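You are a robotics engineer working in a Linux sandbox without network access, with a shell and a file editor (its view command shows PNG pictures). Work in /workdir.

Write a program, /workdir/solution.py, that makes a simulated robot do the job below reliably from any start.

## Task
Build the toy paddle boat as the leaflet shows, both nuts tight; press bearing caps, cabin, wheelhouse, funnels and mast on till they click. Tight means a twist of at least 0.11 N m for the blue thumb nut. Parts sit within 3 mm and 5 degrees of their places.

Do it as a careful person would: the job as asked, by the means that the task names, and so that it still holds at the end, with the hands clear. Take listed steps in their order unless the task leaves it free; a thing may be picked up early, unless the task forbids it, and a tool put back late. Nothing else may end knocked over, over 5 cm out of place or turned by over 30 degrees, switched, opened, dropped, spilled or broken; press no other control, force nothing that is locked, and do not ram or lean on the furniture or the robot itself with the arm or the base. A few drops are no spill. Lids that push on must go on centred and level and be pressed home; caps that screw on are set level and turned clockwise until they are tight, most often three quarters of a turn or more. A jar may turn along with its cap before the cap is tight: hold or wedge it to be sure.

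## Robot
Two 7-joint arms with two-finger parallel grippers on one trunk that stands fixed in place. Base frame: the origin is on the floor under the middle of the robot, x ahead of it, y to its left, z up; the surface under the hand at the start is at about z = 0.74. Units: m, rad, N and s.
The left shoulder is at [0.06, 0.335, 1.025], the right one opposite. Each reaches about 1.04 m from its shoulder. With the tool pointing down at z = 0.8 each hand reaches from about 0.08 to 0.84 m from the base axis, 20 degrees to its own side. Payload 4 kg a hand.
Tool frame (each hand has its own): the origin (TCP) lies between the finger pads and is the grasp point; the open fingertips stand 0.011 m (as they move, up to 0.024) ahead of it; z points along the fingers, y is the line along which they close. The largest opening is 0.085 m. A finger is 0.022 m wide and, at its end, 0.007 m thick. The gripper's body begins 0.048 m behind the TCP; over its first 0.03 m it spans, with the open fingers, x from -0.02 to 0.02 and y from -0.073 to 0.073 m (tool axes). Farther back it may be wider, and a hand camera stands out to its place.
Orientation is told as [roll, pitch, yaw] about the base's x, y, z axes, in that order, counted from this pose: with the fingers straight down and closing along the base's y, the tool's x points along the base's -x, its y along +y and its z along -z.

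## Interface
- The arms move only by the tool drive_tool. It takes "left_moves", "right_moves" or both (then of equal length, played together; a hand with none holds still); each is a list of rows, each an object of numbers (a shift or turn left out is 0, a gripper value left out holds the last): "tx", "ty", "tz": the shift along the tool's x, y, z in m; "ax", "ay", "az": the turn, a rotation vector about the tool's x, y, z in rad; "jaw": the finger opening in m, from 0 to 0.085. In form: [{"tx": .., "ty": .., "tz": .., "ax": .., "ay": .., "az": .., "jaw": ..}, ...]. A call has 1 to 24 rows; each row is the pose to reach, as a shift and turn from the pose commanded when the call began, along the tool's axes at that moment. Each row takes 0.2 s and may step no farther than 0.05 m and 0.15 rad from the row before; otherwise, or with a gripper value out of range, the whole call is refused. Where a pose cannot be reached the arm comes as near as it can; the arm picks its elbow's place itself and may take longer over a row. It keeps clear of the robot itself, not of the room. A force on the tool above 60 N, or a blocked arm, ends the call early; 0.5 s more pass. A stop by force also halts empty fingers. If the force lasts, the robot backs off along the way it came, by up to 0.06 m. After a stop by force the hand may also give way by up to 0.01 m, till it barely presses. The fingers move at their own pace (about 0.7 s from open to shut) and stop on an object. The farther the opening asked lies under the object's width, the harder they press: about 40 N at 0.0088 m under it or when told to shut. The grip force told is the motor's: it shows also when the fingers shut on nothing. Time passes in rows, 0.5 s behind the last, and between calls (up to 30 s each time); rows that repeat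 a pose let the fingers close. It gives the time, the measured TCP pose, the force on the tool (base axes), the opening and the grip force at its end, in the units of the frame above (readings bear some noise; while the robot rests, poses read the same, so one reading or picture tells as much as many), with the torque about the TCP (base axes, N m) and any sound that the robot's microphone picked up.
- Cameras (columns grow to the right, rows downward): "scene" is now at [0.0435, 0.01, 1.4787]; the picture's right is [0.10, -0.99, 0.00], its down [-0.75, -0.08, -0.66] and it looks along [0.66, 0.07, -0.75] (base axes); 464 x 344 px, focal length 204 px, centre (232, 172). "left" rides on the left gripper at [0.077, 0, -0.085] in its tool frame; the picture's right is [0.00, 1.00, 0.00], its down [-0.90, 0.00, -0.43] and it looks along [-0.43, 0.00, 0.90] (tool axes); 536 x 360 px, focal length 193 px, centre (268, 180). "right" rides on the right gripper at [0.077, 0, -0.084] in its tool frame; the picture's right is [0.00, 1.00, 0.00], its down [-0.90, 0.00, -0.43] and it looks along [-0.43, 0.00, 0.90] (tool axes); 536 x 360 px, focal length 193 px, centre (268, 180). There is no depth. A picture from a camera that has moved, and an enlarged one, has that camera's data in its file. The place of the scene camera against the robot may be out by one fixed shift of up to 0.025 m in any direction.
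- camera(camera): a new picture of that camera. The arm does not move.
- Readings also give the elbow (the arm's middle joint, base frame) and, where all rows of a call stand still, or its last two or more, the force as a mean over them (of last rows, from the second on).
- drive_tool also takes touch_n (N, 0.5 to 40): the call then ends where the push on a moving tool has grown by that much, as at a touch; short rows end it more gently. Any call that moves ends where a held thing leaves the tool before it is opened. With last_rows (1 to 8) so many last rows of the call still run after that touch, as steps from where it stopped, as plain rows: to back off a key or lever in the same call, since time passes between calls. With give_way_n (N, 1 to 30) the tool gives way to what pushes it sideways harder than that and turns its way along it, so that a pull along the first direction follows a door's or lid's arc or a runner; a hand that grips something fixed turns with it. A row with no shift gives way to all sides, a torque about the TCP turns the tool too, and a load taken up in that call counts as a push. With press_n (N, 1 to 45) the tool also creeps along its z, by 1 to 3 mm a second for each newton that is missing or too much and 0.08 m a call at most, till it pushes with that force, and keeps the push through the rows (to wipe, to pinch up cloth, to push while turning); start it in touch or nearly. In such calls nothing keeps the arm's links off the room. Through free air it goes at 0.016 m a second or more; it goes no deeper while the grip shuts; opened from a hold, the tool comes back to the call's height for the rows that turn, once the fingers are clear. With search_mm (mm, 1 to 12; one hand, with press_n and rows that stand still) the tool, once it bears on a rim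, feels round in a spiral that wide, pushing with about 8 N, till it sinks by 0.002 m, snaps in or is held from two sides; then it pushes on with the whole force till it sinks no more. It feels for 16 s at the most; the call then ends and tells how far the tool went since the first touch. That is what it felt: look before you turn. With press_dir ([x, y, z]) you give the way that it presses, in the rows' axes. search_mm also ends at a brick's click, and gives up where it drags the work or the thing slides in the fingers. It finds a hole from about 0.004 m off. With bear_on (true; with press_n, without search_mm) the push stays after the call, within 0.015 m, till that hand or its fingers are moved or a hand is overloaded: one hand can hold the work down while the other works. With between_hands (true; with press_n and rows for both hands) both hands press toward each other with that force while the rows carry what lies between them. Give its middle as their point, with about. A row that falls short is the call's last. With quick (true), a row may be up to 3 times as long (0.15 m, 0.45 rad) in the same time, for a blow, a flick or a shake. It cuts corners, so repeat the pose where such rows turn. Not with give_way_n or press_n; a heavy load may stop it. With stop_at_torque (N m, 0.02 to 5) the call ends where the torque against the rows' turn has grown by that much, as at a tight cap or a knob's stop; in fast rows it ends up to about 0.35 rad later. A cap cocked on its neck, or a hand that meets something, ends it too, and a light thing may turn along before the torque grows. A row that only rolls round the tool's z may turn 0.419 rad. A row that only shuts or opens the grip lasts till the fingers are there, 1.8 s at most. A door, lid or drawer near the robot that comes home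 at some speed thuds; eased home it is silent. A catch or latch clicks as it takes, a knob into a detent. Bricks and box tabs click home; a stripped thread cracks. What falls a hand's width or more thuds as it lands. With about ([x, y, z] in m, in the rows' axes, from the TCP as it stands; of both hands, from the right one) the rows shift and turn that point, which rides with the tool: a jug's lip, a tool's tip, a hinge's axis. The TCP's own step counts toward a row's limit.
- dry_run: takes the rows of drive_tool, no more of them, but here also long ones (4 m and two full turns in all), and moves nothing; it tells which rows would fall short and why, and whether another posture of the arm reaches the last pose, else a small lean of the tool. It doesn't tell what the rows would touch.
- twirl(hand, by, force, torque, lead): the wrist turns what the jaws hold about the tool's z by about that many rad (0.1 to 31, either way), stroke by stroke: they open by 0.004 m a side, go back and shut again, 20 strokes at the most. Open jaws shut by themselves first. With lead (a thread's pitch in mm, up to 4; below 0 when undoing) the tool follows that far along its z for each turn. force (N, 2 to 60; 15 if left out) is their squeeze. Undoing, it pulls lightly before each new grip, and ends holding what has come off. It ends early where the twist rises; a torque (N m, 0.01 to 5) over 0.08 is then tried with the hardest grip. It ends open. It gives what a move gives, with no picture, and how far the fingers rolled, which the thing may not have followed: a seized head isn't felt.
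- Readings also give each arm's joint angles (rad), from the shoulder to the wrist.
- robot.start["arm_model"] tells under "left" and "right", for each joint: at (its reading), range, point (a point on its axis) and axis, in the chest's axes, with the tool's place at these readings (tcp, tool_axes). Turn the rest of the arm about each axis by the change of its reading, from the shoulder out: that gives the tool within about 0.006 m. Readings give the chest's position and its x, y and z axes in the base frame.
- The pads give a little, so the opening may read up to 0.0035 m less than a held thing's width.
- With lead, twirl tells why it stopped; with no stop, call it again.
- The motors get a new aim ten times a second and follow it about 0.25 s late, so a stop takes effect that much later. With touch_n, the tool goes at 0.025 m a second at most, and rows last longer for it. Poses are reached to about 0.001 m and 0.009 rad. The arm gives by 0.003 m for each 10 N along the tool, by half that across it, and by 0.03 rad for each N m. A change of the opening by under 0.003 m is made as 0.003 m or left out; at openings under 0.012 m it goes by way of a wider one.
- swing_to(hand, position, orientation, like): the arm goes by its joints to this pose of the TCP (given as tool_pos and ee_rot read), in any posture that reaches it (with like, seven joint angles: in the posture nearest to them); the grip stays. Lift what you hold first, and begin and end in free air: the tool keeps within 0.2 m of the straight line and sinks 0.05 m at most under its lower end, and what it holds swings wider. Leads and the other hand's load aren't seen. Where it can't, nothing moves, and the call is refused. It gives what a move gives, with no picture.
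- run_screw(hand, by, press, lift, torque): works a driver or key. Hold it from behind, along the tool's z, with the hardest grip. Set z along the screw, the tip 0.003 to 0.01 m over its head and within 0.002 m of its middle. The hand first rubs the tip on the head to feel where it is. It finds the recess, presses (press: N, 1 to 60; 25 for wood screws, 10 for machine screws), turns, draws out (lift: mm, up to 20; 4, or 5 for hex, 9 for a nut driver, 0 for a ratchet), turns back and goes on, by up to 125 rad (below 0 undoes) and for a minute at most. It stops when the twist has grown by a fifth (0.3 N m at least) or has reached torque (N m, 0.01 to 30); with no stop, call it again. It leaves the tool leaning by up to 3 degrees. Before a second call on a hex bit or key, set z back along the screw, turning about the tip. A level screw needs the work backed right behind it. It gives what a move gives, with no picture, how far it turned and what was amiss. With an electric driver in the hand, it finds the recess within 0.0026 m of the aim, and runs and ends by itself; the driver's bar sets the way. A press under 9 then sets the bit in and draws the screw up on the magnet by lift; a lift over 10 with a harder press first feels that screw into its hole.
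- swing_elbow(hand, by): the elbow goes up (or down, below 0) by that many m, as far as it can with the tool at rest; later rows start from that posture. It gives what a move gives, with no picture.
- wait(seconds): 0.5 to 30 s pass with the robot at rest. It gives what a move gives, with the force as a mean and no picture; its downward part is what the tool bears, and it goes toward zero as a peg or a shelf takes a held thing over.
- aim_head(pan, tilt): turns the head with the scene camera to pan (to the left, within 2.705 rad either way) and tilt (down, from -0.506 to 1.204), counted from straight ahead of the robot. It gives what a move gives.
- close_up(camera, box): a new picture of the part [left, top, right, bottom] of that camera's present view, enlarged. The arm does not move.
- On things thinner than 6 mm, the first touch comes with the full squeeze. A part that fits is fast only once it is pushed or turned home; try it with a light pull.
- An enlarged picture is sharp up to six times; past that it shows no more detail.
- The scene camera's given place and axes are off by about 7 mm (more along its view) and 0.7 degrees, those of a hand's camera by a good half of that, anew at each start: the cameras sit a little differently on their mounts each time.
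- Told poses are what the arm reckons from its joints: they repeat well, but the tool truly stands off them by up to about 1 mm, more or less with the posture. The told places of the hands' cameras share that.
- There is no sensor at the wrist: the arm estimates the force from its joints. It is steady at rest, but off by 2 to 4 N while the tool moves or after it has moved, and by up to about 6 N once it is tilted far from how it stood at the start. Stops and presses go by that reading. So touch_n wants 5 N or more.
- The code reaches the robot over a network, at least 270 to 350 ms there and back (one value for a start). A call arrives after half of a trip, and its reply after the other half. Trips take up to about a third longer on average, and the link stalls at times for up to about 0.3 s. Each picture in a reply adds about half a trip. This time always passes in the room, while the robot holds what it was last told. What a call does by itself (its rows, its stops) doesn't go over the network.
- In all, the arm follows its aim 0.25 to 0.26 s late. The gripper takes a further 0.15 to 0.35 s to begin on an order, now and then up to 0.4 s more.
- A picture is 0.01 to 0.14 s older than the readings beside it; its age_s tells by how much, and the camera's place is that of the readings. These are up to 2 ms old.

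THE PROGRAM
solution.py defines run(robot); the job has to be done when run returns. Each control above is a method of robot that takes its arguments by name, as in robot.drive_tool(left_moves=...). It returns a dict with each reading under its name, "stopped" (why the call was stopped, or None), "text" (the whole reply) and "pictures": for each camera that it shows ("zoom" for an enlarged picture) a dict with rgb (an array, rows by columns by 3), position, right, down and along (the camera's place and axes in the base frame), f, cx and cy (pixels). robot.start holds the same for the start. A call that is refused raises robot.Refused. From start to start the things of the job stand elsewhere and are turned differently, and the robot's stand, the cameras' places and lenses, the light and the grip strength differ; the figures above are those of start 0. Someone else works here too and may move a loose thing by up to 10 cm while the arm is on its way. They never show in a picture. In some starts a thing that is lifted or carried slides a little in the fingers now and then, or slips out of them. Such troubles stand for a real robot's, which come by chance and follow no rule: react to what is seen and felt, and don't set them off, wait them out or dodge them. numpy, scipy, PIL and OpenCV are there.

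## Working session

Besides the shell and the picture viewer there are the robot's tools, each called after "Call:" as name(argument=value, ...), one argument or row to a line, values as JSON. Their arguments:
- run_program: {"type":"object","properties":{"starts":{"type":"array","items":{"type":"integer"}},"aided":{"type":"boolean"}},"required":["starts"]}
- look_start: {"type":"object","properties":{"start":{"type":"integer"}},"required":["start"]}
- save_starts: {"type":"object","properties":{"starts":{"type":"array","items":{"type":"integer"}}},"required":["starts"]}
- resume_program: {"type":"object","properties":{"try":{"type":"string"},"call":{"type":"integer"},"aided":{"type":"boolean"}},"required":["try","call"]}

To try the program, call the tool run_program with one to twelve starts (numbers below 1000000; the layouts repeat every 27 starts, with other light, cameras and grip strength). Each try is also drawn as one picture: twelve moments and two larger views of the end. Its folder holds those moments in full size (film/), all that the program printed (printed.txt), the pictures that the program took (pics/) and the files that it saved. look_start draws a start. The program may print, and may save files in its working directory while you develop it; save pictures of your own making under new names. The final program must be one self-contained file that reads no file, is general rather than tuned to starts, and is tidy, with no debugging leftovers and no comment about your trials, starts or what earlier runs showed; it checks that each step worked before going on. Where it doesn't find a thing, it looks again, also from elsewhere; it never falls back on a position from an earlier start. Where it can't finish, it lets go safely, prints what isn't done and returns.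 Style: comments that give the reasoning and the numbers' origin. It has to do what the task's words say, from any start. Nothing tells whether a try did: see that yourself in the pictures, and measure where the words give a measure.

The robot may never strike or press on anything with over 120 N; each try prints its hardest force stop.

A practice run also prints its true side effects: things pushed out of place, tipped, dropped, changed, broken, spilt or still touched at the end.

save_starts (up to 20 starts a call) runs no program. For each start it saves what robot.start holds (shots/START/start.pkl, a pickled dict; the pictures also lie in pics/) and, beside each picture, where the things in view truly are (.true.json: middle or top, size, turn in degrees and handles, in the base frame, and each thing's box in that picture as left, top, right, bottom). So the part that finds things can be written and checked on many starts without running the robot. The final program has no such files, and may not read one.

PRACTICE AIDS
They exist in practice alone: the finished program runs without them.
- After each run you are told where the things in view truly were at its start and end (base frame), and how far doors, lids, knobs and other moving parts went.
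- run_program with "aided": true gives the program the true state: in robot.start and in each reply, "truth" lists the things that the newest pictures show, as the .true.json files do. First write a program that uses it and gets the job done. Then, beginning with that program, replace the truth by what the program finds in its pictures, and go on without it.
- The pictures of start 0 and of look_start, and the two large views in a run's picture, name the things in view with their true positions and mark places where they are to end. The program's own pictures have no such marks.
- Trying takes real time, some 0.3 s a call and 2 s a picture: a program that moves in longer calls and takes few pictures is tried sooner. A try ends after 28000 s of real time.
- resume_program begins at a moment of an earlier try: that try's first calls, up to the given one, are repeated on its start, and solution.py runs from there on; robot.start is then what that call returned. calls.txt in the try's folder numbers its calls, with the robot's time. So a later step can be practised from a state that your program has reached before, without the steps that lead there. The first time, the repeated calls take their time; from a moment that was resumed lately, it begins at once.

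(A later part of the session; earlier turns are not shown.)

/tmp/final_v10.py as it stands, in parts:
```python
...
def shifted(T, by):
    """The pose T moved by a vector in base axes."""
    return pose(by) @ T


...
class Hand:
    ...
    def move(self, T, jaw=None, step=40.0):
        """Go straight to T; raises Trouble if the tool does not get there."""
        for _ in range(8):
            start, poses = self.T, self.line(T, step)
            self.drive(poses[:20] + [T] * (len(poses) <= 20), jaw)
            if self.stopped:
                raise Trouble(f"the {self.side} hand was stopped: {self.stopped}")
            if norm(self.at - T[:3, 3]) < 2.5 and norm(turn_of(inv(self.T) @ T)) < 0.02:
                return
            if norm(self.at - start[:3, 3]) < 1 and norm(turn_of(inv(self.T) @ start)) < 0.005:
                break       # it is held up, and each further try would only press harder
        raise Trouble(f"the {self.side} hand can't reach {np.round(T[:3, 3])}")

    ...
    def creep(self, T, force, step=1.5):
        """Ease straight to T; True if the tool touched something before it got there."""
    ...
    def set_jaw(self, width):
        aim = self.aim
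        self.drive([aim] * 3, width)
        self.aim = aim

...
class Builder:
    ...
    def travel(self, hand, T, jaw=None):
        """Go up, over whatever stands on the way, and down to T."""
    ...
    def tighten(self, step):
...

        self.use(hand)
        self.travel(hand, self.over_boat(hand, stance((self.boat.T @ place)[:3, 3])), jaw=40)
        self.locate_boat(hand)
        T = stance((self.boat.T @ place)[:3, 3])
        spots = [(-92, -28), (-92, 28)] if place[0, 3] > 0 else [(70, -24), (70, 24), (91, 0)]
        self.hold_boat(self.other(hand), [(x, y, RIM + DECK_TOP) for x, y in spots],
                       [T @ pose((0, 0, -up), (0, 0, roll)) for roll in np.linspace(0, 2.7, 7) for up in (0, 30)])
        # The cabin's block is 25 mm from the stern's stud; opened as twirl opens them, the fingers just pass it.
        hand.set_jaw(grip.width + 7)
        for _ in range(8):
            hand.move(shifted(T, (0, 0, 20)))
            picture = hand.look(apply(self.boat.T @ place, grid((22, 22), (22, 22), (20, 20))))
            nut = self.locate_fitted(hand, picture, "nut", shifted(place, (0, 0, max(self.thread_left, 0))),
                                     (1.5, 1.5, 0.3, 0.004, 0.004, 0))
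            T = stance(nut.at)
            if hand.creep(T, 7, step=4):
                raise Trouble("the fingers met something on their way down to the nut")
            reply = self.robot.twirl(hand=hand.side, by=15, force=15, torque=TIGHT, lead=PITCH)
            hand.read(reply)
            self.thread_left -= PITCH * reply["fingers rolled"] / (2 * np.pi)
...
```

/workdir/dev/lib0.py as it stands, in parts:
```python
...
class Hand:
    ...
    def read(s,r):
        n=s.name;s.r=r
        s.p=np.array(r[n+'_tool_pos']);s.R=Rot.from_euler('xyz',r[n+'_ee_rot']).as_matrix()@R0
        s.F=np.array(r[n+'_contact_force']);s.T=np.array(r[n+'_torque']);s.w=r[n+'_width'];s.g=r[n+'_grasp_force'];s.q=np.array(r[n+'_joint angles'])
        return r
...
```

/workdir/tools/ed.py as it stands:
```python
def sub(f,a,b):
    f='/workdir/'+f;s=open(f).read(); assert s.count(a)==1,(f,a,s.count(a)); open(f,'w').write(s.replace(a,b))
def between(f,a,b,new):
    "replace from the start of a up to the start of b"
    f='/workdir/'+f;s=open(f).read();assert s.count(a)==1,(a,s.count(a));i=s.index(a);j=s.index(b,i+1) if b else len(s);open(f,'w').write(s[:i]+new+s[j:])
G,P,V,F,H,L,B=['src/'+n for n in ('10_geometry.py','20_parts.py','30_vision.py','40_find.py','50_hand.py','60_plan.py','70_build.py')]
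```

View /workdir/runs/044_start2023/film.png

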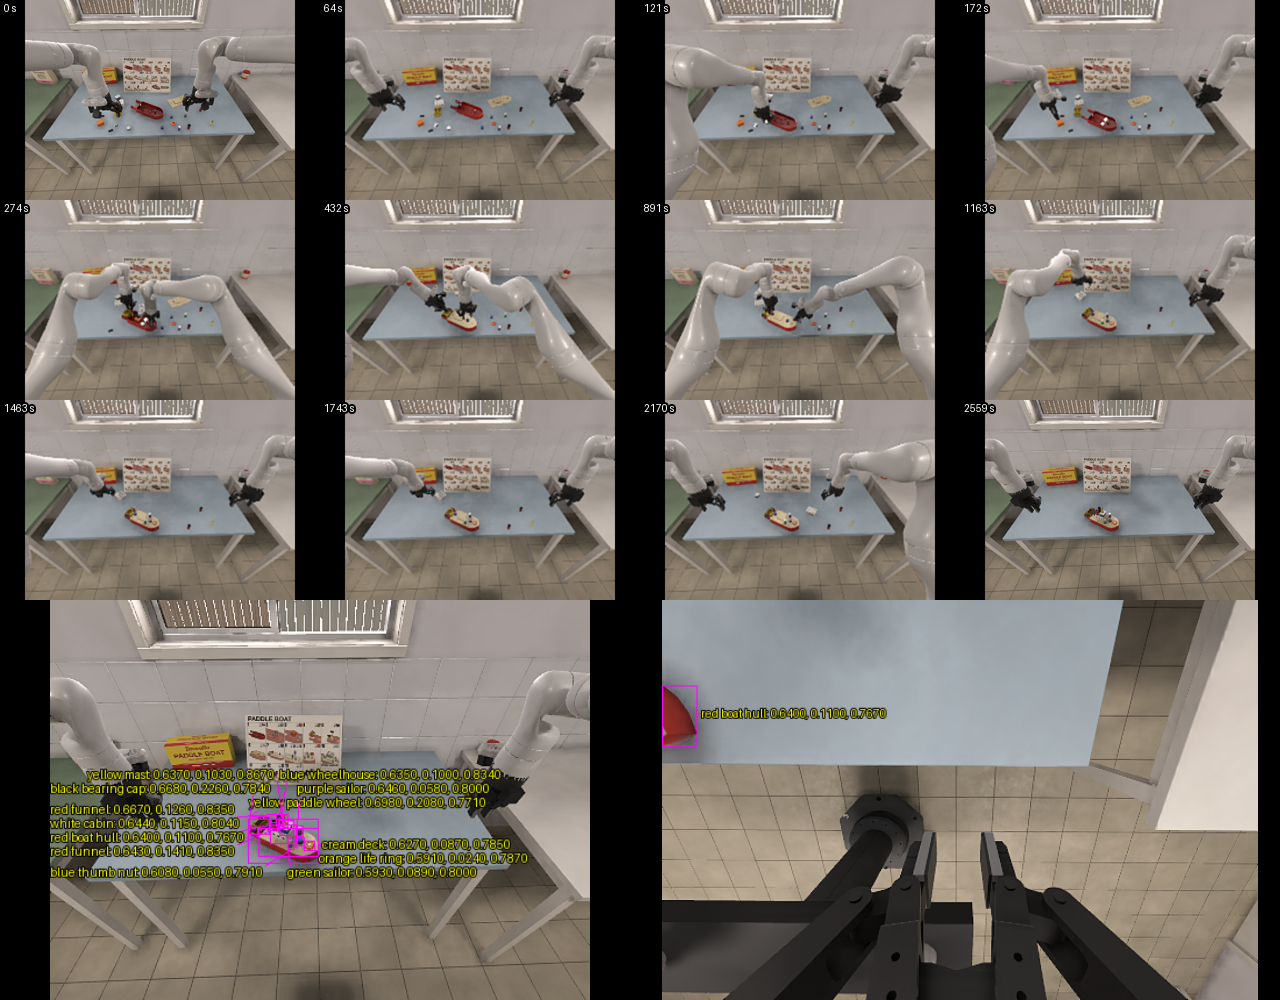

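```bash
cd /workdir && ls runs/044_start2023/pics | grep png | awk -F_ '$1>430 && $1<830' | tr '\n' ' '; python3 - <<'E'
import cv2,numpy as np,glob,os
def sheet(s,lo,hi,out,cols=5,size=(380,270)):
    ims=[]
    for f in sorted(glob.glob(f'runs/044_start{s}/pics/*.png')):
        n=int(os.path.basename(f).split('_')[0])
        if lo<=n<=hi:
            im=cv2.resize(cv2.imread(f),size);cv2.putText(im,f'{s} {os.path.basename(f)}',(4,20),0,.6,(0,255,255),2);ims.append(im)
    while len(ims)%cols: ims.append(ims[0]*0)
    cv2.imwrite(out,np.vstack([np.hstack(ims[i:i+cols]) for i in range(0,len(ims),cols)]))
sheet(2023,470,507,'view/a.png')
sheet(1999,440,486,'view/b.png')
E
sed -n 305,322p runs/044_start2001/calls.txt; sed -n 385,420p runs/044_start1999/calls.txt
```

```text
434_zoom.png 435_zoom.png 439_zoom.png 448_left.png 449_zoom.png 450_zoom.png 452_left.png 453_zoom.png 454_zoom.png 457_right.png 458_zoom.png 459_zoom.png 460_zoom.png 461_zoom.png 463_right.png 464_zoom.png 465_zoom.png 466_zoom.png 467_zoom.png 470_left.png 471_zoom.png 472_zoom.png 473_zoom.png 474_zoom.png 477_left.png 478_zoom.png 479_zoom.png 481_zoom.png 483_zoom.png 485_zoom.png 487_zoom.png 489_zoom.png 492_zoom.png 494_zoom.png 501_zoom.png 508_left.png 509_zoom.png 510_zoom.png 513_left.png 514_zoom.png 515_zoom.png 518_right.png 519_zoom.png 520_zoom.png 521_zoom.png 522_zoom.png 524_right.png 525_zoom.png 526_zoom.png 527_zoom.png 528_zoom.png 531_left.png 532_zoom.png 533_zoom.png 534_zoom.png 535_zoom.png 537_left.png 538_zoom.png 539_zoom.png 541_zoom.png 543_zoom.png 545_zoom.png 549_zoom.png 551_zoom.png 553_zoom.png 560_left.png 561_zoom.png 562_zoom.png 564_left.png 565_zoom.png 566_zoom.png 569_right.png 570_zoom.png 572_zoom.png 573_zoom.png 574_zoom.png 576_right.png 577_zoom.png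 578_zoom.png 579_zoom.png 580_zoom.png 583_left.png 584_zoom.png 585_zoom.png 586_zoom.png 587_zoom.png 589_left.png 590_zoom.png 591_zoom.png 593_zoom.png 595_zoom.png 597_zoom.png 599_zoom.png 602_zoom.png 604_zoom.png 611_left.png 612_zoom.png 613_zoom.png 615_left.png 616_zoom.png 617_zoom.png 620_right.png 621_zoom.png 622_zoom.png 623_zoom.png 624_zoom.png 626_right.png 627_zoom.png 628_zoom.png 629_zoom.png 630_zoom.png 634_left.png 635_zoom.png 636_zoom.png 637_zoom.png 638_zoom.png 640_left.png 641_zoom.png 642_zoom.png 644_zoom.png 646_zoom.png 648_zoom.png 650_zoom.png 652_zoom.png 654_zoom.png 662_left.png 663_zoom.png 664_zoom.png 666_left.png 667_zoom.png 668_zoom.png 671_right.png 672_zoom.png 673_zoom.png 674_zoom.png 675_zoom.png 677_right.png 678_zoom.png 679_zoom.png 680_zoom.png 681_zoom.png 684_left.png 685_zoom.png 686_zoom.png 687_zoom.png 688_zoom.png 690_left.png 691_zoom.png 692_zoom.png 694_zoom.png 696_zoom.png 698_zoom.png 701_zoom.png 703_zoom.png 705_zoom.png 712_left.png 713_zoom.png 714_zoom.png 716_left.png 717_zoom.png 718_zoom.png 721_right.png 722_zoom.png 723_zoom.png 724_zoom.png 725_zoom.png 727_right.png 728_zoom.png 729_zoom.png 730_zoom.png 731_zoom.png 734_left.png 735_zoom.png 736_zoom.png 737_zoom.png 738_zoom.png 740_left.png 741_zoom.png 742_zoom.png 745_zoom.png 747_zoom.png 749_zoom.png 751_zoom.png 753_zoom.png 755_zoom.png 758_zoom.png 772_zoom.png 774_zoom.png 776_zoom.png 778_zoom.png 781_zoom.png 793_zoom.png 795_zoom.png 797_zoom.png 799_zoom.png 803_zoom.png 815_zoom.png 817_zoom.png 819_zoom.png 821_zoom.png 825_zoom.png 305 843.9 s drive_tool
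306 876.7 s twirl
307 877.9 s drive_tool
308 882.7 s drive_tool
309 885.3 s drive_tool
310 885.6 s close_up
311 888.1 s drive_tool
312 889.4 s drive_tool
313 890.8 s drive_tool
314 893.0 s drive_tool
315 894.4 s drive_tool
316 895.8 s drive_tool
317 897.0 s drive_tool
318 901.0 s drive_tool
319 904.2 s drive_tool
320 906.9 s drive_tool
321 907.2 s camera
322 907.6 s close_up
385 1110.4 s drive_tool
386 1110.8 s close_up
387 1113.6 s close_up
388 1115.1 s drive_tool
389 1118.1 s drive_tool
390 1120.1 s drive_tool
391 1120.5 s close_up
392 1122.3 s drive_tool
393 1125.4 s drive_tool
394 1125.7 s close_up
395 1127.8 s drive_tool
396 1129.0 s drive_tool
397 1129.3 s close_up
398 1131.1 s drive_tool
399 1132.5 s drive_tool
400 1133.8 s drive_tool
401 1136.8 s drive_tool
402 1138.2 s drive_tool
403 1139.5 s drive_tool
404 1140.7 s drive_tool
405 1142.0 s drive_tool
406 1143.5 s drive_tool
407 1144.9 s drive_tool
408 1146.3 s drive_tool
409 1147.5 s drive_tool
410 1149.0 s drive_tool
411 1150.2 s drive_tool
412 1151.7 s drive_tool
413 1153.3 s drive_tool
414 1155.1 s drive_tool
415 1156.6 s drive_tool
416 1157.8 s drive_tool
417 1160.8 s drive_tool
418 1162.9 s drive_tool
419 1163.2 s camera
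420 1163.7 s close_up
```

View /workdir/view/a.png

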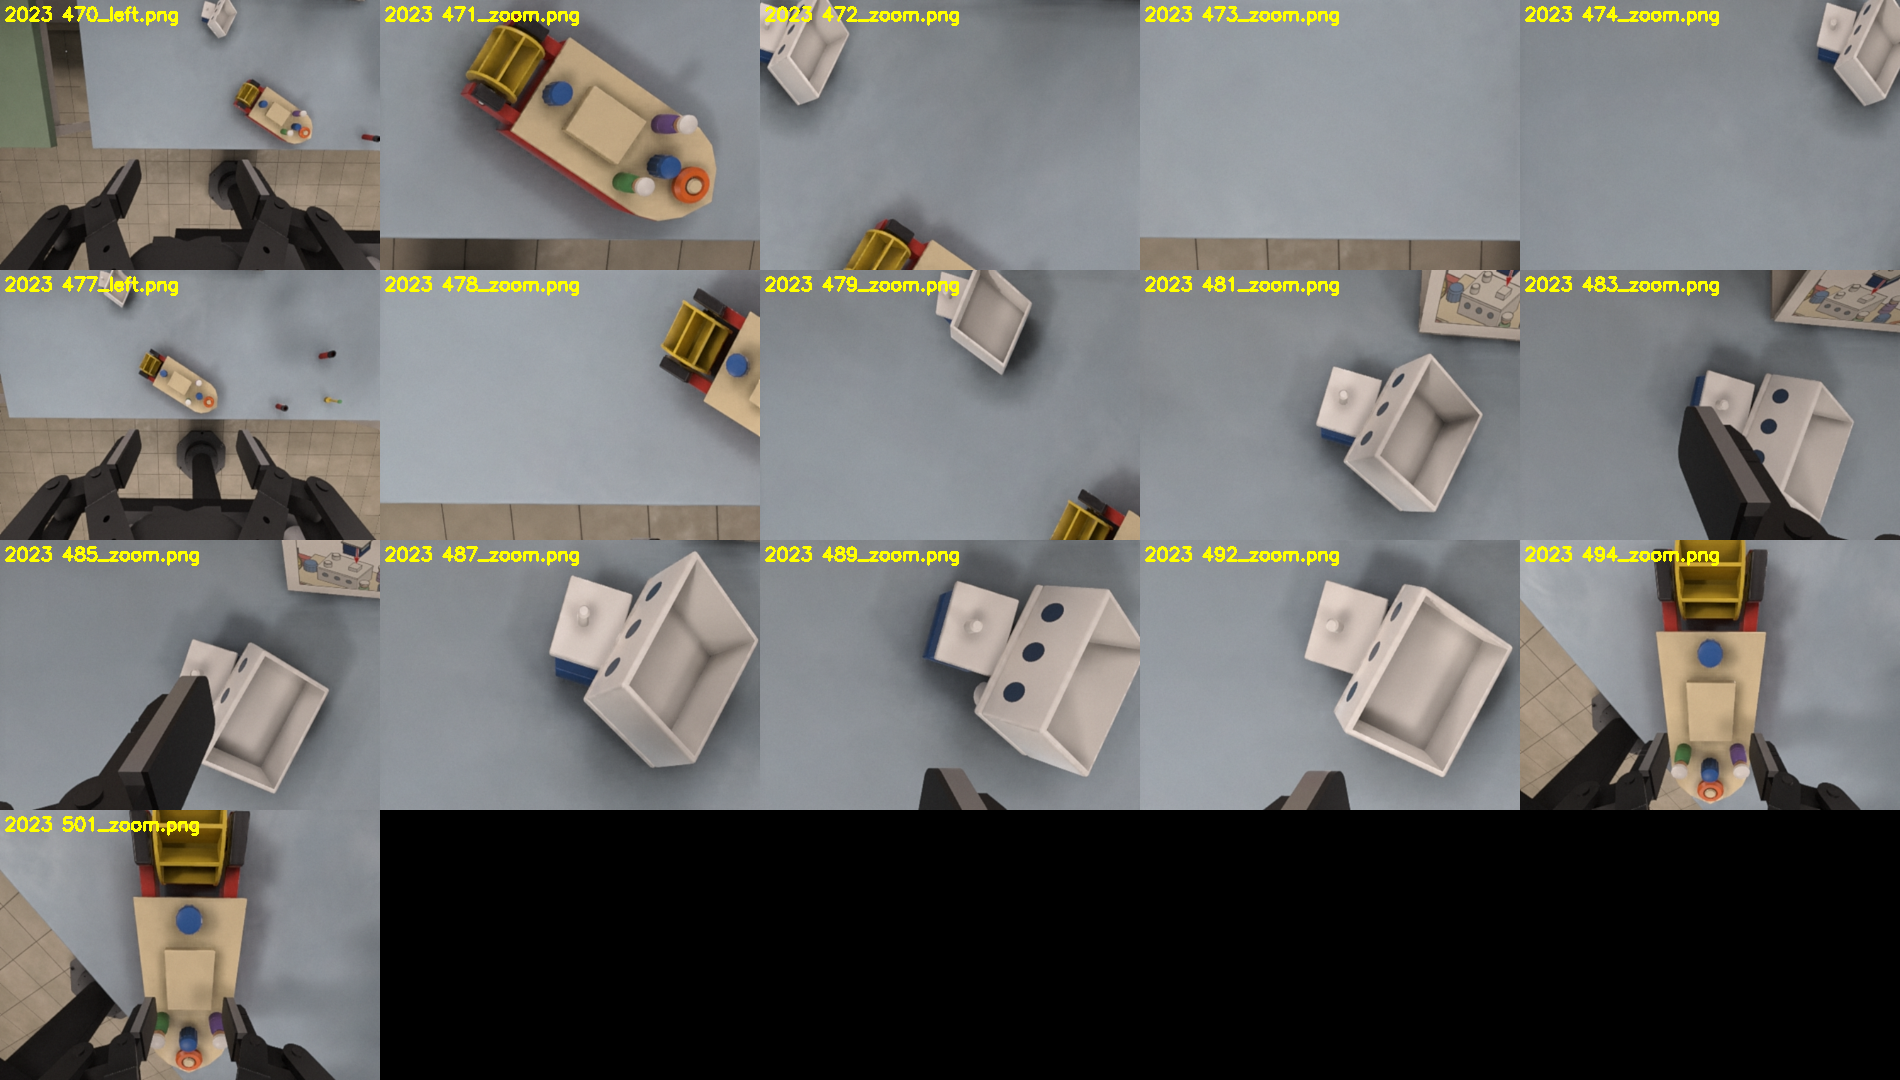

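View /workdir/view/b.png

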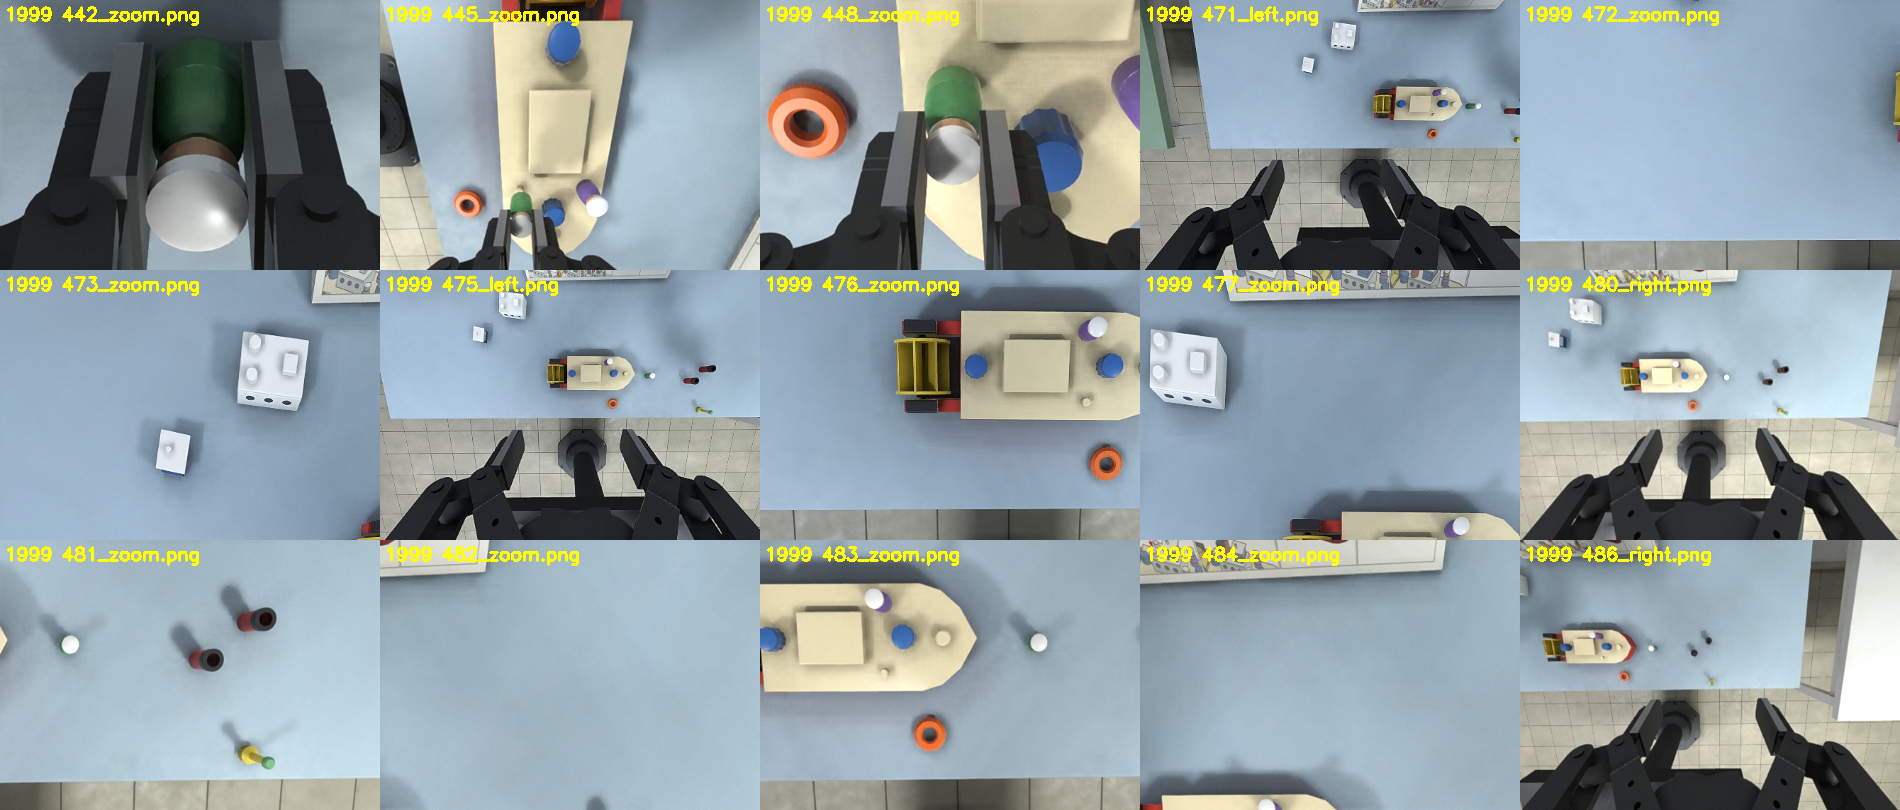

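```bash
cd /workdir && cat dev/harness.py; ls dev; sed -n '/def measure_load/,/def confirm/p' solution.py; cat > solution.py <<'E'
def run(robot):
    print(robot.start["text"])
    robot.camera(camera="left")
    robot.close_up(camera="left", box=[190, 130, 350, 260])
E
```

```text
# ======== development harness (not in the final program) ========
import pickle, time, traceback
np.set_printoptions(precision=2, suppress=True, linewidth=220)
SHOTS = []
def log(*a):
    with open('log.txt', 'a') as f: print(*a, file=f)
class Spy:
    def __init__(s, robot):
        s._r = robot; s.start = robot.start; s.Refused = robot.Refused; s.n = 0; s.truth = robot.start.get('truth'); s.calls=[]
    def __getattr__(s, name):
        def call(**kw):
            r = getattr(s._r, name)(**kw); s.n += 1
            if r.get('truth'): s.truth = r['truth']
            s.calls.append((name,kw,{k:v for k,v in r.items() if k!='pictures'}))
            if name not in ('camera', 'close_up'):
                side = kw.get('hand') or ('right' if 'right_moves' in kw else 'left')
                extra = [l for l in r['text'].split('\n') if not l.startswith(('left_', 'right_', 'chest', 'head', 'time_s', 'left joints', 'right joints'))]
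                opts = {k: v for k, v in kw.items() if not k.endswith('_moves') and k not in('hand','press_dir')}
                rows = kw.get(side + '_moves')
                if rows: opts['n'] = len(rows); opts['d'] = [round(rows[-1].get(k, 0) * 1000, 1) for k in ('tx', 'ty', 'tz', 'az')]; opts['jaw'] = rows[-1].get('jaw')
                log('  #%d' % (s.n+BASE), side[0], name[:5], *['%s=%s'%kv for kv in opts.items() if kv[1] is not None], '->', np.array(r[side + '_tool_pos']) * 1000, 'F', r[side + '_contact_force'], 'Tz', r[side + '_torque'][2], 'w', round(r[side + '_width'] * 1000, 1), r[side + '_grasp_force'], (r['stopped'] or '')[:60], [e[:300] for e in extra if not e.startswith('stopped in')] or '')
            return r
        return call
_look = Hand.look
def look(self, *a, **k):
    p = _look(self, *a, **k)
    SHOTS.append(dict(rgb=p.rgb.astype('u1'), f=p.f, cx=p.centre[0] + .5, cy=p.centre[1] + .5, camera=p.camera, tool=self.T, width=p.width, hand=self.side, tag='#%d' % (self.robot.n+BASE), truth=self.robot.truth))
    log('  #%d picture %d zoom %.1f' % (self.robot.n+BASE, len(SHOTS) - 1, p.f / 193.4)); p.index = len(SHOTS) - 1
    return p
Hand.look = look
_run = run
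def run(robot):
    spy = Spy(robot)
    try: _run(spy)
    except BaseException:
        log(traceback.format_exc()); print(traceback.format_exc()[-400:])
    finally:
        pickle.dump(SHOTS, open('shots.pkl', 'wb')); pickle.dump(spy.calls, open('calls.pkl', 'wb'))
def note(*a): log('*',*[round(float(x),3) if isinstance(x,(float,np.floating)) else x for x in a])
def trace(p,shape,T,blockers):
    SHOTS[p.index].setdefault('marks',[]).append(p.edges(shape,T,blockers)[1].astype('f4'))
def save(b,name):
    "checkpoint for resume_program"
    st=dict(hands=[{k:v for k,v in vars(h).items() if k not in('robot','load')} for h in b.hands],fitted=b.fitted,left=b.table.left,leaflet=b.table.leaflet.T,
        things=[(t.kind,t.T,t.score) for t in b.table.things],loads=[h.load and (h.load.kind,h.load.T) for h in b.hands],extra=getattr(b,'extra',None),
        more={k:v for k,v in vars(b).items() if k not in('robot','hands','table','fitted','extra')})
    n=b.robot.n+BASE;pickle.dump(st,open('ck_%d.pkl'%n,'wb'));log('== checkpoint',name,'call',n)
def restore(robot):
    import base64
    st=pickle.loads(base64.b64decode(STATE));b=Builder.__new__(Builder);b.robot=robot;b.hands=[]
    for d,l in zip(st['hands'],st['loads']):
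        h=Hand.__new__(Hand);vars(h).update(d);h.robot=robot;h.aim=d.get('aim',d['T']);h.tried=[];h.upper_arm=d.get('upper_arm',420.9);h.forearm=d.get('forearm',314.4);h.load=l and Thing(l[0],SHAPES[l[0]],l[1]);b.hands.append(h)
    b.fitted=st['fitted'];b.table=Table(st['leaflet']);b.table.left=st['left'];b.extra=st['extra'];vars(b).update(st['more'])
    whole=Shape()
    for k,T in b.fitted: whole.add(SHAPES[k],T)
    b.table.shapes['hull']=whole
    b.table.things=[Thing(k,b.table.shapes[k],T,s) for k,T,s in st['things']]
    return b
STATE=None;BASE=0
ba.py
drop.py
e1.py
e2.py
e3.py
e4.py
e5.py
e6.py
e7.py
e8.py
fingfit.py
full.py
geo.pkl
geofit.py
harness.py
inject.py
lay.py
leaf.py
lib0.py
models.py
off.py
ortho.py
tcal.py
tcal2.py
tcap.py
tfind.py
tplan.py
tres.py
tsight.py
tskew.py
tstray.py
    def measure_load(self, hand, picture, lifted):
        """Fit the held part's pose. Till it is lifted, the table keeps it level and tells its height."""
        load = hand.load
        axes = flat(yaw=yaw_of(hand.T))[:3, :3]     # along the heading, the jaws and the vertical
        spin = (0.004 if lifted else 0.015) if KINDS[load.kind].period else 1e-4
        T = hand.T @ load.T
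        blockers = self.table.blockers(picture, T[:3, 3], self.table.things)
        spread = (0.2, 0.15, 0.6) if lifted else (1.0, 0.4, 0.15)
        seen = refine(load.shape, Guess(T, spread + (0.004, 0.004, spin), axes), picture, blockers)
        # It may have slid along the pads or swivelled between them, if that fits clearly better.
        pads = hand.T @ pose((0, 0, tip_ahead(hand.width) - 6))
        for swivel in (0, 6) if lifted else (0,):
            if seen.support > 0.7:
                break
            poses = [pads @ pose(turn=(0, 0.05 * k, 0)) @ inv(pads) @ T for k in range(-swivel, swivel + 1)]
            start = hunt(load.shape, poses, grid((8, 0.8), (0, 1), (8 * lifted, 0.8)) @ axes.T, picture, blockers, 0.8)
            spread = (2, 0.3, 1 if lifted else 0.15, 0.004, 0.05 if swivel else 0.004, spin)
            slid = refine(load.shape, Guess(start, spread, axes), picture, blockers)
            seen = slid if slid.support > seen.support + 0.15 else seen
        if seen.support < 0.45:
            raise Trouble(f"the {load.kind} is not in the fingers as it should be")
        load.T = inv(hand.T) @ seen.T

    def let_go(self, hand, room=5):
        hand.set_jaw(hand.width + room)
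        hand.load = None
        hand.rise(45)

    def set_down(self, hand, T, room=5):
        """Put the held part down on the table, which it meets with the tool at about T."""
        self.travel(hand, shifted(T, (0, 0, 12)))
        hand.creep(shifted(T, (0, 0, -4)), 5)
        self.let_go(hand, room)

    def shift_boat(self, leave=np.zeros((0, 3))):
        """Slide the boat off these points, or else nearer if an upright hand can hardly reach a stud."""
        boat = self.find("hull")[0]
        reach = stud_reach(self.hands, boat.T).min()
        if reach > 35 and not len(leave):
            return
        berth = plan_berth(self.hands, boat, self.table, leave)
        gain = norm(berth[:3, 3] - boat.at) if len(leave) else stud_reach(self.hands, berth).min() - reach
        grips = [BOAT_GRIPS[kind] for kind, _ in self.fitted if kind in BOAT_GRIPS][-1]
        plan = plan_move(self.hands, boat, berth, self.table, grips) if gain > 10 else None
        if not plan:
            return
        hand = plan.hand
        self.use(hand)
        self.travel(hand, self.over_boat(hand, boat.T @ plan.take), jaw=60)
        self.locate_boat(hand)
        self.grasp(plan)
        hand.move(berth @ inv(boat.T) @ hand.aim, step=8)
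        boat.T = berth
        self.let_go(hand)
        self.locate_boat(hand)

    # ------------------------------------------------------------ fitting a part

    def aim(self, hand, step):
        """From a close look, the tool pose that puts the held part in its place."""
        place = self.place_of(step)
        seat = apply(self.boat.T @ place, grid((24, 24), (24, 24)))
        picture = hand.look(np.vstack([self.near_load(hand), seat]))
        self.measure_load(hand, picture, lifted=True)
        spread = (0.7, 0.7, 0.15, 0.001, 0.001, 0.005)
        base = self.locate_fitted(hand, picture, step.on, place @ inv(step.place), spread)
        return base.T @ step.place @ inv(hand.load.T)

    def lower(self, hand, step, seated):
        """Ease the part over its peg or into its pocket; True once it has gone down all the way."""
        hand.sound = ""
        hand.move(shifted(seated, (0, 0, step.travel + 14)))
        hand.move(shifted(seated, (0, 0, step.travel + 3)))
        touched = hand.creep(shifted(seated, (0, 0, -7)), 5)
        # Heights are good to 2 mm; a part that lands on a peg or a rim stays 4 mm higher or more.
        limit = seated[2, 3] + REST[step.fit] + min(2.7, (step.travel - REST[step.fit]) / 2)
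        # A firmer push slides it off a chamfer. Only on a rim is it worth feeling round, for that
        # drags the light boat along.
        for options in ({}, {"search_mm": 3}):
            if touched and hand.at[2] > limit:
                hand.press(10, **options)
        return touched and hand.at[2] <= limit

    def press_home(self, hand, seated):
        """Press harder and harder; True once the part clicks, False if it skids off instead."""
        start = hand.at
        for force in (14, 22, 30, 38, 45):
            if hand.clicked or norm((hand.at - start)[:2]) > 2.5 or hand.at[2] < seated[2, 3] - 4:
                break
            hand.press(force)
        hand.press(4)
        return hand.clicked

    def confirm(self, hand, kind, place):
```

Call:
resume_program(
  try="044_start2001",
  call=311,
)

```text
start 2001: the program ran to its end; ended at 889 s after 2 calls; force stops 0; side effects: boat deck is still touched; picture: runs/045_start2001/film.png
truly, at the start (base frame, m): red boat hull middle [0.699, 0.084, 0.767], turned -79.0 degrees; steel ballast weight middle [0.558, 0.145, 0.75], turned -74.0 degrees; steel ballast weight middle [0.596, 0.228, 0.75], turned -88.0 degrees; orange float block middle [0.577, 0.415, 0.754], turned -109.0 degrees; yellow paddle wheel middle [0.717, 0.287, 0.766], turned -86.0 degrees; cream deck middle [0.821, -0.189, 0.747], turned -96.0 degrees; green sailor middle [0.719, -0.241, 0.758], turned -126.0 degrees; purple sailor middle [0.636, -0.183, 0.758], turned -89.0 degrees; orange life ring middle [0.591, -0.102, 0.745], turned -124.0 degrees; black bearing cap middle [0.688, 0.421, 0.746], turned -90.0 degrees; black bearing cap middle [0.726, 0.357, 0.746], turned -68.0 degrees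; blue thumb nut middle [0.714, -0.148, 0.749], turned -92.0 degrees; blue thumb nut middle [0.673, -0.145, 0.749], turned -93.0 degrees; white cabin middle [0.812, 0.315, 0.761], turned -108.0 degrees; blue wheelhouse middle [0.752, 0.448, 0.757], turned -97.0 degrees; red funnel middle [0.655, -0.223, 0.759], turned -88.0 degrees
truly, at the end (base frame, m): red boat hull middle [0.666, 0.078, 0.767], turned -105.0 degrees; yellow paddle wheel middle [0.696, 0.187, 0.771], turned 74.0 degrees; cream deck middle [0.659, 0.052, 0.785], turned -105.0 degrees; orange life ring middle [0.591, -0.102, 0.745], turned -124.0 degrees; black bearing cap middle [0.73, 0.178, 0.784], turned -106.0 degrees; black bearing cap middle [0.662, 0.197, 0.784], turned -105.0 degrees; blue thumb nut middle [0.648, 0.016, 0.791], turned -74.0 degrees; blue thumb nut middle [0.682, 0.137, 0.791], turned -77.0 degrees; white cabin middle [0.812, 0.315, 0.761], turned -108.0 degrees; blue wheelhouse middle [0.752, 0.448, 0.757], turned -97.0 degrees; red funnel middle [0.655, -0.223, 0.759], turned -88.0 degrees; boat leaflet middle [1.078, 0.039, 0.873], turned -88.0 degrees
time_s: 888.1
left_tool_pos: [0.6806, 0.136, 0.8138]
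left_ee_rot: [0.0, -0.002, -1.106]
left_contact_force: [-1.4, -0.1, 0.5]
left_torque: [-0.06, -0.23, -0.1]
left_width: 0.0332
left_grasp_force: 0.1
left_joint angles: [0.478, 1.047, 0.461, 0.951, -0.424, 1.222, -2.117]
left_elbow: [0.3881, 0.1669, 1.2328]
right_tool_pos: [0.6276, -0.0592, 0.8016]
right_ee_rot: [0.021, 0.611, -1.827]
right_contact_force: [-0.5, -5.3, 20.3]
right_still pressing with: 20
right_torque: [0.4, 0.3, -0.1]
right_width: 0.0
right_grasp_force: 40.0
right_joint angles: [-0.166, 0.988, -0.632, 1.548, -0.079, 0.424, 1.232]
right_elbow: [0.403, -0.3942, 1.2589]
left joints allow a turn about the tool's z of: [5.76, -1.047]
chest position: [-0.0003, -0.0001, 1.0247]
chest axes: [[1.0, 0.0, 0.0005], [0.0, 1.0, 0.0], [-0.0005, 0.0, 1.0]]
head pan, tilt: [0.152, 0.841]
stopped in row 7 (left hand): the force on the tool changed by as much as was asked; the commanded pose now lies on the row's line, as far along as the tool got
```

```bash
cd /workdir && cp /tmp/final_v10.py solution.py
```

```text
(no output)
```

```bash
cd /workdir && cmp solution.py /tmp/final_v10.py && python3 - <<'E'
exec(open('tools/ed.py').read())
sub(B,"""        # The cabin's block is 25 mm from the stern's stud; opened as twirl opens them, the fingers just pass it.
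        hand.set_jaw(grip.width + 7)
        for _ in range(8):
            hand.move(shifted(T, (0, 0, 20)))
""","""        for _ in range(8):
            # At this opening the fingers' corners reach 23 mm out; the cabin's block is 25 mm from the stern's stud.
            hand.move(shifted(T, (0, 0, 20)), jaw=grip.width + 5)
""")
sub(B,"""        self.travel(hand, shifted(T, (0, 0, 12)))
        hand.creep(shifted(T, (0, 0, -4)), 5)
""","""        self.travel(hand, shifted(T, (0, 0, 30)))       # it may have slid down in the fingers by most of its height
        hand.creep(shifted(T, (0, 0, -4)), 5)
""")
E
cat dev/tskew.py; cat dev/lib0.py | head -40; cat dev/off.py | head -40; cat runs/044_start2023/pics/487_zoom.json; sed -n '/^class Picture/,/def project/p' solution.py; sed -n '/^def sight/,/^class /p' solution.py | head -120
```

```text
exec(open('/workdir/dev/off.py').read())
def note(*a):pass
class R: pass
r=R();r.start=pickle.load(open('/workdir/shots/0/start.pkl','rb'))
hands=[Hand(r,'left'),Hand(r,'right')];rng=np.random.default_rng(int(sys.argv[1]))
def table_of(run,call):
    st=pickle.load(open(f'/workdir/runs/{run}/ck_{call}.pkl','rb'));tb=Table(st['leaflet']);whole=Shape()
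    for k,T in st['fitted']: whole.add(SHAPES[k],T)
    tb.shapes['hull']=whole;tb.things=[Thing(k,tb.shapes[k],T,s) for k,T,s in st['things']];return tb
def test(tb,t):
    out=''
    for holds in (pinch_holds,skew_holds):
        t0=time.time();tb.things.append(t);p,T=next(plan_rescues(hands,t,tb,holds),(None,None));tb.things.remove(t)
        out+=' | '+('NONE' if not p else '%s cost %.0f w %.1f open %.1f tilt %.2f yaw %.2f tcp %s'%(p.hand.side[0],p.cost,p.grip.width,p.opening,np.arcsin((t.T@p.take)[2,0]),yaw_of(t.T@p.take),(t.T@p.take)[:3,3]-apply(t.T,t.shape.middle)))+' %.0fs'%(time.time()-t0)
        if p and holds is pinch_holds: break
    return out
tb=table_of('035_start162',126);sh=SHAPES['weight']
ax=np.array([669.64,81.34,763.72]);
for yaw in (142.8,):
    z=np.array([np.sin(np.radians(107.9))*np.cos(np.radians(yaw)),np.sin(np.radians(107.9))*np.sin(np.radians(yaw)),np.cos(np.radians(107.9))])
    y=unit(np.cross(UP,z));T=np.eye(4);T[:3,:3]=np.column_stack([np.cross(y,z),y,z]);T[:3,3]=ax-T[:3,:3]@sh.middle
    print('162',yaw_of(tb.of_kind('hull')[0].T),test(tb,Thing('weight',sh,T)),flush=True)
for kind,call in (('weight',126),('float',126),('cap',126),('funnel',2500),('purple sailor',2500),('ring',2500),('nut',2500)):
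    cks=sorted(int(f.split('_')[-1][:-4]) for f in glob.glob('/workdir/runs/035_start162/ck_*'))
    tb=table_of('035_start162',max(c for c in cks if c<=call));boat=tb.of_kind('hull')[0];tree=cKDTree(boat.points);sh=SHAPES[kind]
    for rep in range(6):
        best=None;xy=apply(boat.T,(rng.uniform(-75,70),rng.uniform(-33,33),0))
        for k in range(60):      # lowest of some random drops
            R0=np.eye(4);R0[:3,:3]=Rotation.random(random_state=rng).as_matrix()
            T=shifted(R0,xy+(*rng.normal(0,5,2),0)-apply(R0,sh.middle));pts=apply(T,sh.cloud[::2]);z=150
            while z>0:
                d=tree.query(pts+(0,0,z))[0].min()
                if d<1.9:break
                z-=max(d-1.8,.5)
            if z>8 and (best is None or z<best[0]): best=(z,shifted(T,(0,0,z)))
        t=Thing(kind,sh,best[1]);print(kind,apply(inv(boat.T),apply(t.T,sh.middle)),t.T[2,:3],test(tb,t),flush=True)
import numpy as np, pickle, cv2
from scipy.spatial.transform import Rotation as Rot
np.set_printoptions(precision=4,suppress=True,linewidth=200)
R0=np.diag([-1.,1,-1])
def Rz(a): return Rot.from_rotvec([0,0,a]).as_matrix()
def rv(v): return Rot.from_rotvec(v).as_matrix()
def logR(R): return Rot.from_matrix(R).as_rotvec()
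def tool_R(yaw,tilt=0.):
    """camera on the side 'yaw' (direction of tool x); tilt>0 points the fingers to the camera's side"""
    return Rz(yaw)@rv([0,-tilt,0])@np.diag([1.,-1,-1])
LOG=[]
def log(*a):
    with open('log.txt','a') as f: print(*a,file=f)
class Hand:
    def __init__(s,robot,name):
        s.robot=robot;s.name=name;s.read(robot.start);s.cp=s.p.copy();s.cR=s.R.copy()
    def read(s,r):
        n=s.name;s.r=r
        s.p=np.array(r[n+'_tool_pos']);s.R=Rot.from_euler('xyz',r[n+'_ee_rot']).as_matrix()@R0
        s.F=np.array(r[n+'_contact_force']);s.T=np.array(r[n+'_torque']);s.w=r[n+'_width'];s.g=r[n+'_grasp_force'];s.q=np.array(r[n+'_joint angles'])
        return r
    def row(s,p,R,jaw=None):
        t=s.cR.T@(p-s.cp);a=logR(s.cR.T@R)
        d=dict(zip(('tx','ty','tz','ax','ay','az'),map(float,(*t,*a))))
        if jaw is not None:d['jaw']=float(jaw)
        return d
    def go(s,p=None,R=None,jaw=None,step=0.045,astep=0.14,hold=0,**kw):
        p=s.cp if p is None else np.array(p,float);R=s.cR if R is None else R
        p0,Rs=s.cp.copy(),s.cR.copy();a=logR(Rs.T@R)
        n=max(1,int(np.ceil(max(np.linalg.norm(p-p0)/step,np.linalg.norm(a)/astep))))
        P=[(p0+(p-p0)*k/n,Rs@rv(a*k/n)) for k in range(1,n+1)]+[(p,R)]*hold
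        for i in range(0,len(P),20):
            ch=P[i:i+20]
            r=s.read(s.robot.drive_tool(**{s.name+'_moves':[s.row(*c,jaw) for c in ch]},**kw))
            s.cp,s.cR=ch[-1]
            if r['stopped'] or 'press_n' in kw:
                s.cp,s.cR=s.p.copy(),s.R.copy();break
        extra=[l for l in r['text'].split('\n') if not l.startswith(('left_','right_','chest','head','time_s'))]
        log(s.name,'go t=%.1f'%r['time_s'],p,'err',np.round((s.p-p)*1e3,1),np.round(logR(s.R@R.T)*1e3,0),'F',s.F,'T',s.T,'w',s.w,s.g,'q',s.q,r['stopped'],extra)
        return r
# offline helpers: load the sources and saved pictures
import glob,pickle,json,time,sys
for _f in sorted(glob.glob('/workdir/src/[0-9]*.py')): exec(compile(open(_f).read(),_f,'exec'))
np.set_printoptions(precision=2,suppress=True,linewidth=200)
NAMES={'red boat hull':'hull','steel ballast weight':'weight','orange float block':'float','yellow paddle wheel':'wheel','cream deck':'deck','green sailor':'green sailor','purple sailor':'purple sailor','orange life ring':'ring','black bearing cap':'cap','blue thumb nut':'nut','white cabin':'cabin','blue wheelhouse':'wheelhouse','red funnel':'funnel','yellow mast':'mast'}
def pics(run):
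    out=[]
    for s in pickle.load(open(f'/workdir/runs/{run}/shots.pkl','rb')):
        p=Picture(s,s['camera'],s['tool'],s['width']);p.side=s['hand'];p.truth=s['truth'];p.info=s;out.append(p)
    return out
def tpose(t):
    k=NAMES.get(t['name']) or ('mast' if 'mast' in t['name'] else None)
    if k is None: return None,None
    T=flat(t['centre'][0]*1e3,t['centre'][1]*1e3,740,np.radians(t['yaw']))
    if k=='hull':T=T@flat(27.5,0)
    if k=='wheelhouse':T=T@flat(-1,0)
    return k,T
def truths(run):
    out=[];other={}
    for n,kw,r in pickle.load(open(f'/workdir/runs/{run}/calls.pkl','rb')):
        for t in r.get('truth') or []:
            if 'centre' not in t: continue
            k,T=tpose(t)
            if k is None: other[t['name']]=t;continue
            if not any(k==a and norm(T[:3,3]-b[:3,3])<5 for a,b in out): out.append((k,T))
    return out,other
def draw(p,items,sc=2,col=(0,255,0)):
    im=cv2.resize(np.clip(p.rgb,0,255).astype('u1'),None,fx=sc,fy=sc,interpolation=cv2.INTER_CUBIC)
    for it in items:
        sh,T=it[:2]
        for q in p.edges(SHAPES[sh] if isinstance(sh,str) else sh,T)[1]:
            x,y=((q+.5)*sc).astype(int);im[y,x]=it[2] if len(it)>2 else col
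    return im
def show(ims,cols,name='a'):
    h=max(i.shape[0] for i in ims);w=max(i.shape[1] for i in ims)
    ims=[np.pad(i,((0,h-i.shape[0]),(0,w-i.shape[1]),(0,0))) for i in ims]
    while len(ims)%cols: ims.append(ims[0]*0)
    cv2.imwrite(f'/workdir/view/{name}.png',np.vstack([np.hstack(ims[i:i+cols]) for i in range(0,len(ims),cols)])[:,:,::-1])
SURVEYS=[d.split('/')[-1] for d in sorted(glob.glob('/workdir/runs/01[12]_*'))]
{"position": [0.7785, 0.3583, 1.016], "right": [0.029, -0.9996, 0.0041], "down": [-0.9995, -0.029, -0.0083], "along": [0.0084, -0.0038, -1.0], "f": 725.0, "cx": 266.1, "cy": 517.3, "age_s": 0.053}class Picture:
    """A hand camera's picture with the camera's pose and the hand that blocks part of it."""

    def __init__(self, data, camera, tool, width, table_tint=None):
        self.rgb = data["rgb"].astype(np.float32)
        self.f, self.centre = data["f"], np.array([data["cx"], data["cy"]]) - 0.5
        self.size = np.array(self.rgb.shape[1::-1])
        self.camera, self.eye = camera, camera[:3, 3]
        self.width = width
        self.hand = Shape().add(gripper_shape(width), tool)
        self.table_tint = table_tint

    @cached_property
    def paints(self):
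        return paint_map(self)

    def project(self, points):
def sight(kind, middle, views):
    """The part that lies any way round at about this point, from (picture, blockers) views."""
    shape, period = MARKED_CAP if kind == "cap" else SHAPES[kind], KINDS[kind].period
    coarse = max(2.5, norm(shape.cloud - shape.middle).max() / 10)
    nudges = [pose(turn=turn) for turn in grid((0.14, 0.13), (0.14, 0.13), (0.14 * bool(period), 0.13))]

    def rank(T, turns, reach, step):
        """T turned about the part's middle in these ways and shifted to suit the edges, best first."""
        ranked = []
        for R in turns:
            P, shifts = T @ pose(shape.middle) @ R @ pose(-shape.middle), grid(*[(reach, step)] * 3)
            sunk = TABLE_Z - apply(P, shape.cloud)[:, 2].min()
            shifts[:, 2] += max(0, sunk)
            shifts = shifts[shifts[:, 2] > sunk - 1 - step]
            scores = sum(edge_match(shape, P, shifts, picture, [], step) for picture, _ in views)
            ranked.append((scores.max(), shifted(P, shifts[scores.argmax()])))
        return [P for _, P in sorted(ranked, key=lambda r: -r[0])]

    def snap(T, capture):
        guess = Guess(T, [3, 3, 3, 0.15, 0.15, 0.15 if period else 1e-4], T[:3, :3])
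        return guess.moved(align([(shape, *view) for view in views], guess, T, capture)[0])

    def polish(T, rough=True):
        if rough:
            T = snap(rank(T, nudges, coarse * (1 if period else 2), coarse / 2.5)[0], coarse / 1.5)
        T = snap(T, 0.6)
        scores = [likeness(SHAPES[kind], None, T, *view, share=0.25) for view in views]
        thing = Thing(kind, SHAPES[kind], T, np.mean([s for s in scores if s is not None] or [0]))
        return np.sqrt(thing.score) * evidence(shape, T, views), thing

    poses = rank(pose(middle - shape.middle - 4 * UP), attitudes(period, 0.39 if period else 0.26), 4 * coarse, coarse)
    # Other things' edges mislead the coarse ranking, so many of its poses get a second opinion.
    second = sorted((snap(T, coarse / 1.5) for T in poses[:120]), key=lambda T: -evidence(shape, T, views))
    best = max(map(polish, poses[:10] + second[:8]), key=lambda b: b[0])
    # Boxes and drums have nearly the same outline after a quarter or a half turn.
    for reach, most in ((3 * coarse, 12), (0, 6)):
        poses = rank(best[1].T, attitudes(period, np.pi / 2), reach, coarse / 2.5)
        best = max([best] + [polish(T, reach > 0) for T in poses[:most]], key=lambda b: b[0])
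    thing = best[1]
    gap = thing.points[:, 2].min() - TABLE_Z
    if gap < 2.6:       # heights are good to some 2 mm here; the hull's floor is at 4
        thing.T = shifted(thing.T, -gap * UP)
    return thing


def upright(kind, up):
    """Whether a part stands as it did in the kit when this direction of its own points up."""
    if kind == "wheel":
        return abs(up[1]) < 0.2
    return (abs(up[2]) if kind in ("weight", "float", "ring") else up[2]) > 0.98


def standing(thing):
    """The thing in a level pose, if it stands upright on the table; else None."""
    if not upright(thing.kind, thing.T[2, :3]) or thing.points[:, 2].min() > TABLE_Z + 1:
        return None
    level = flat(yaw=np.arctan2(-thing.T[0, 1], thing.T[1, 1]))
    at = apply(thing.T, thing.shape.middle) - apply(level, thing.shape.middle)
    return Thing(thing.kind, thing.shape, shifted(level, (at[0], at[1], TABLE_Z)), thing.score)


# ---------------------------------------------------------------- hands

class Trouble(Exception):
```

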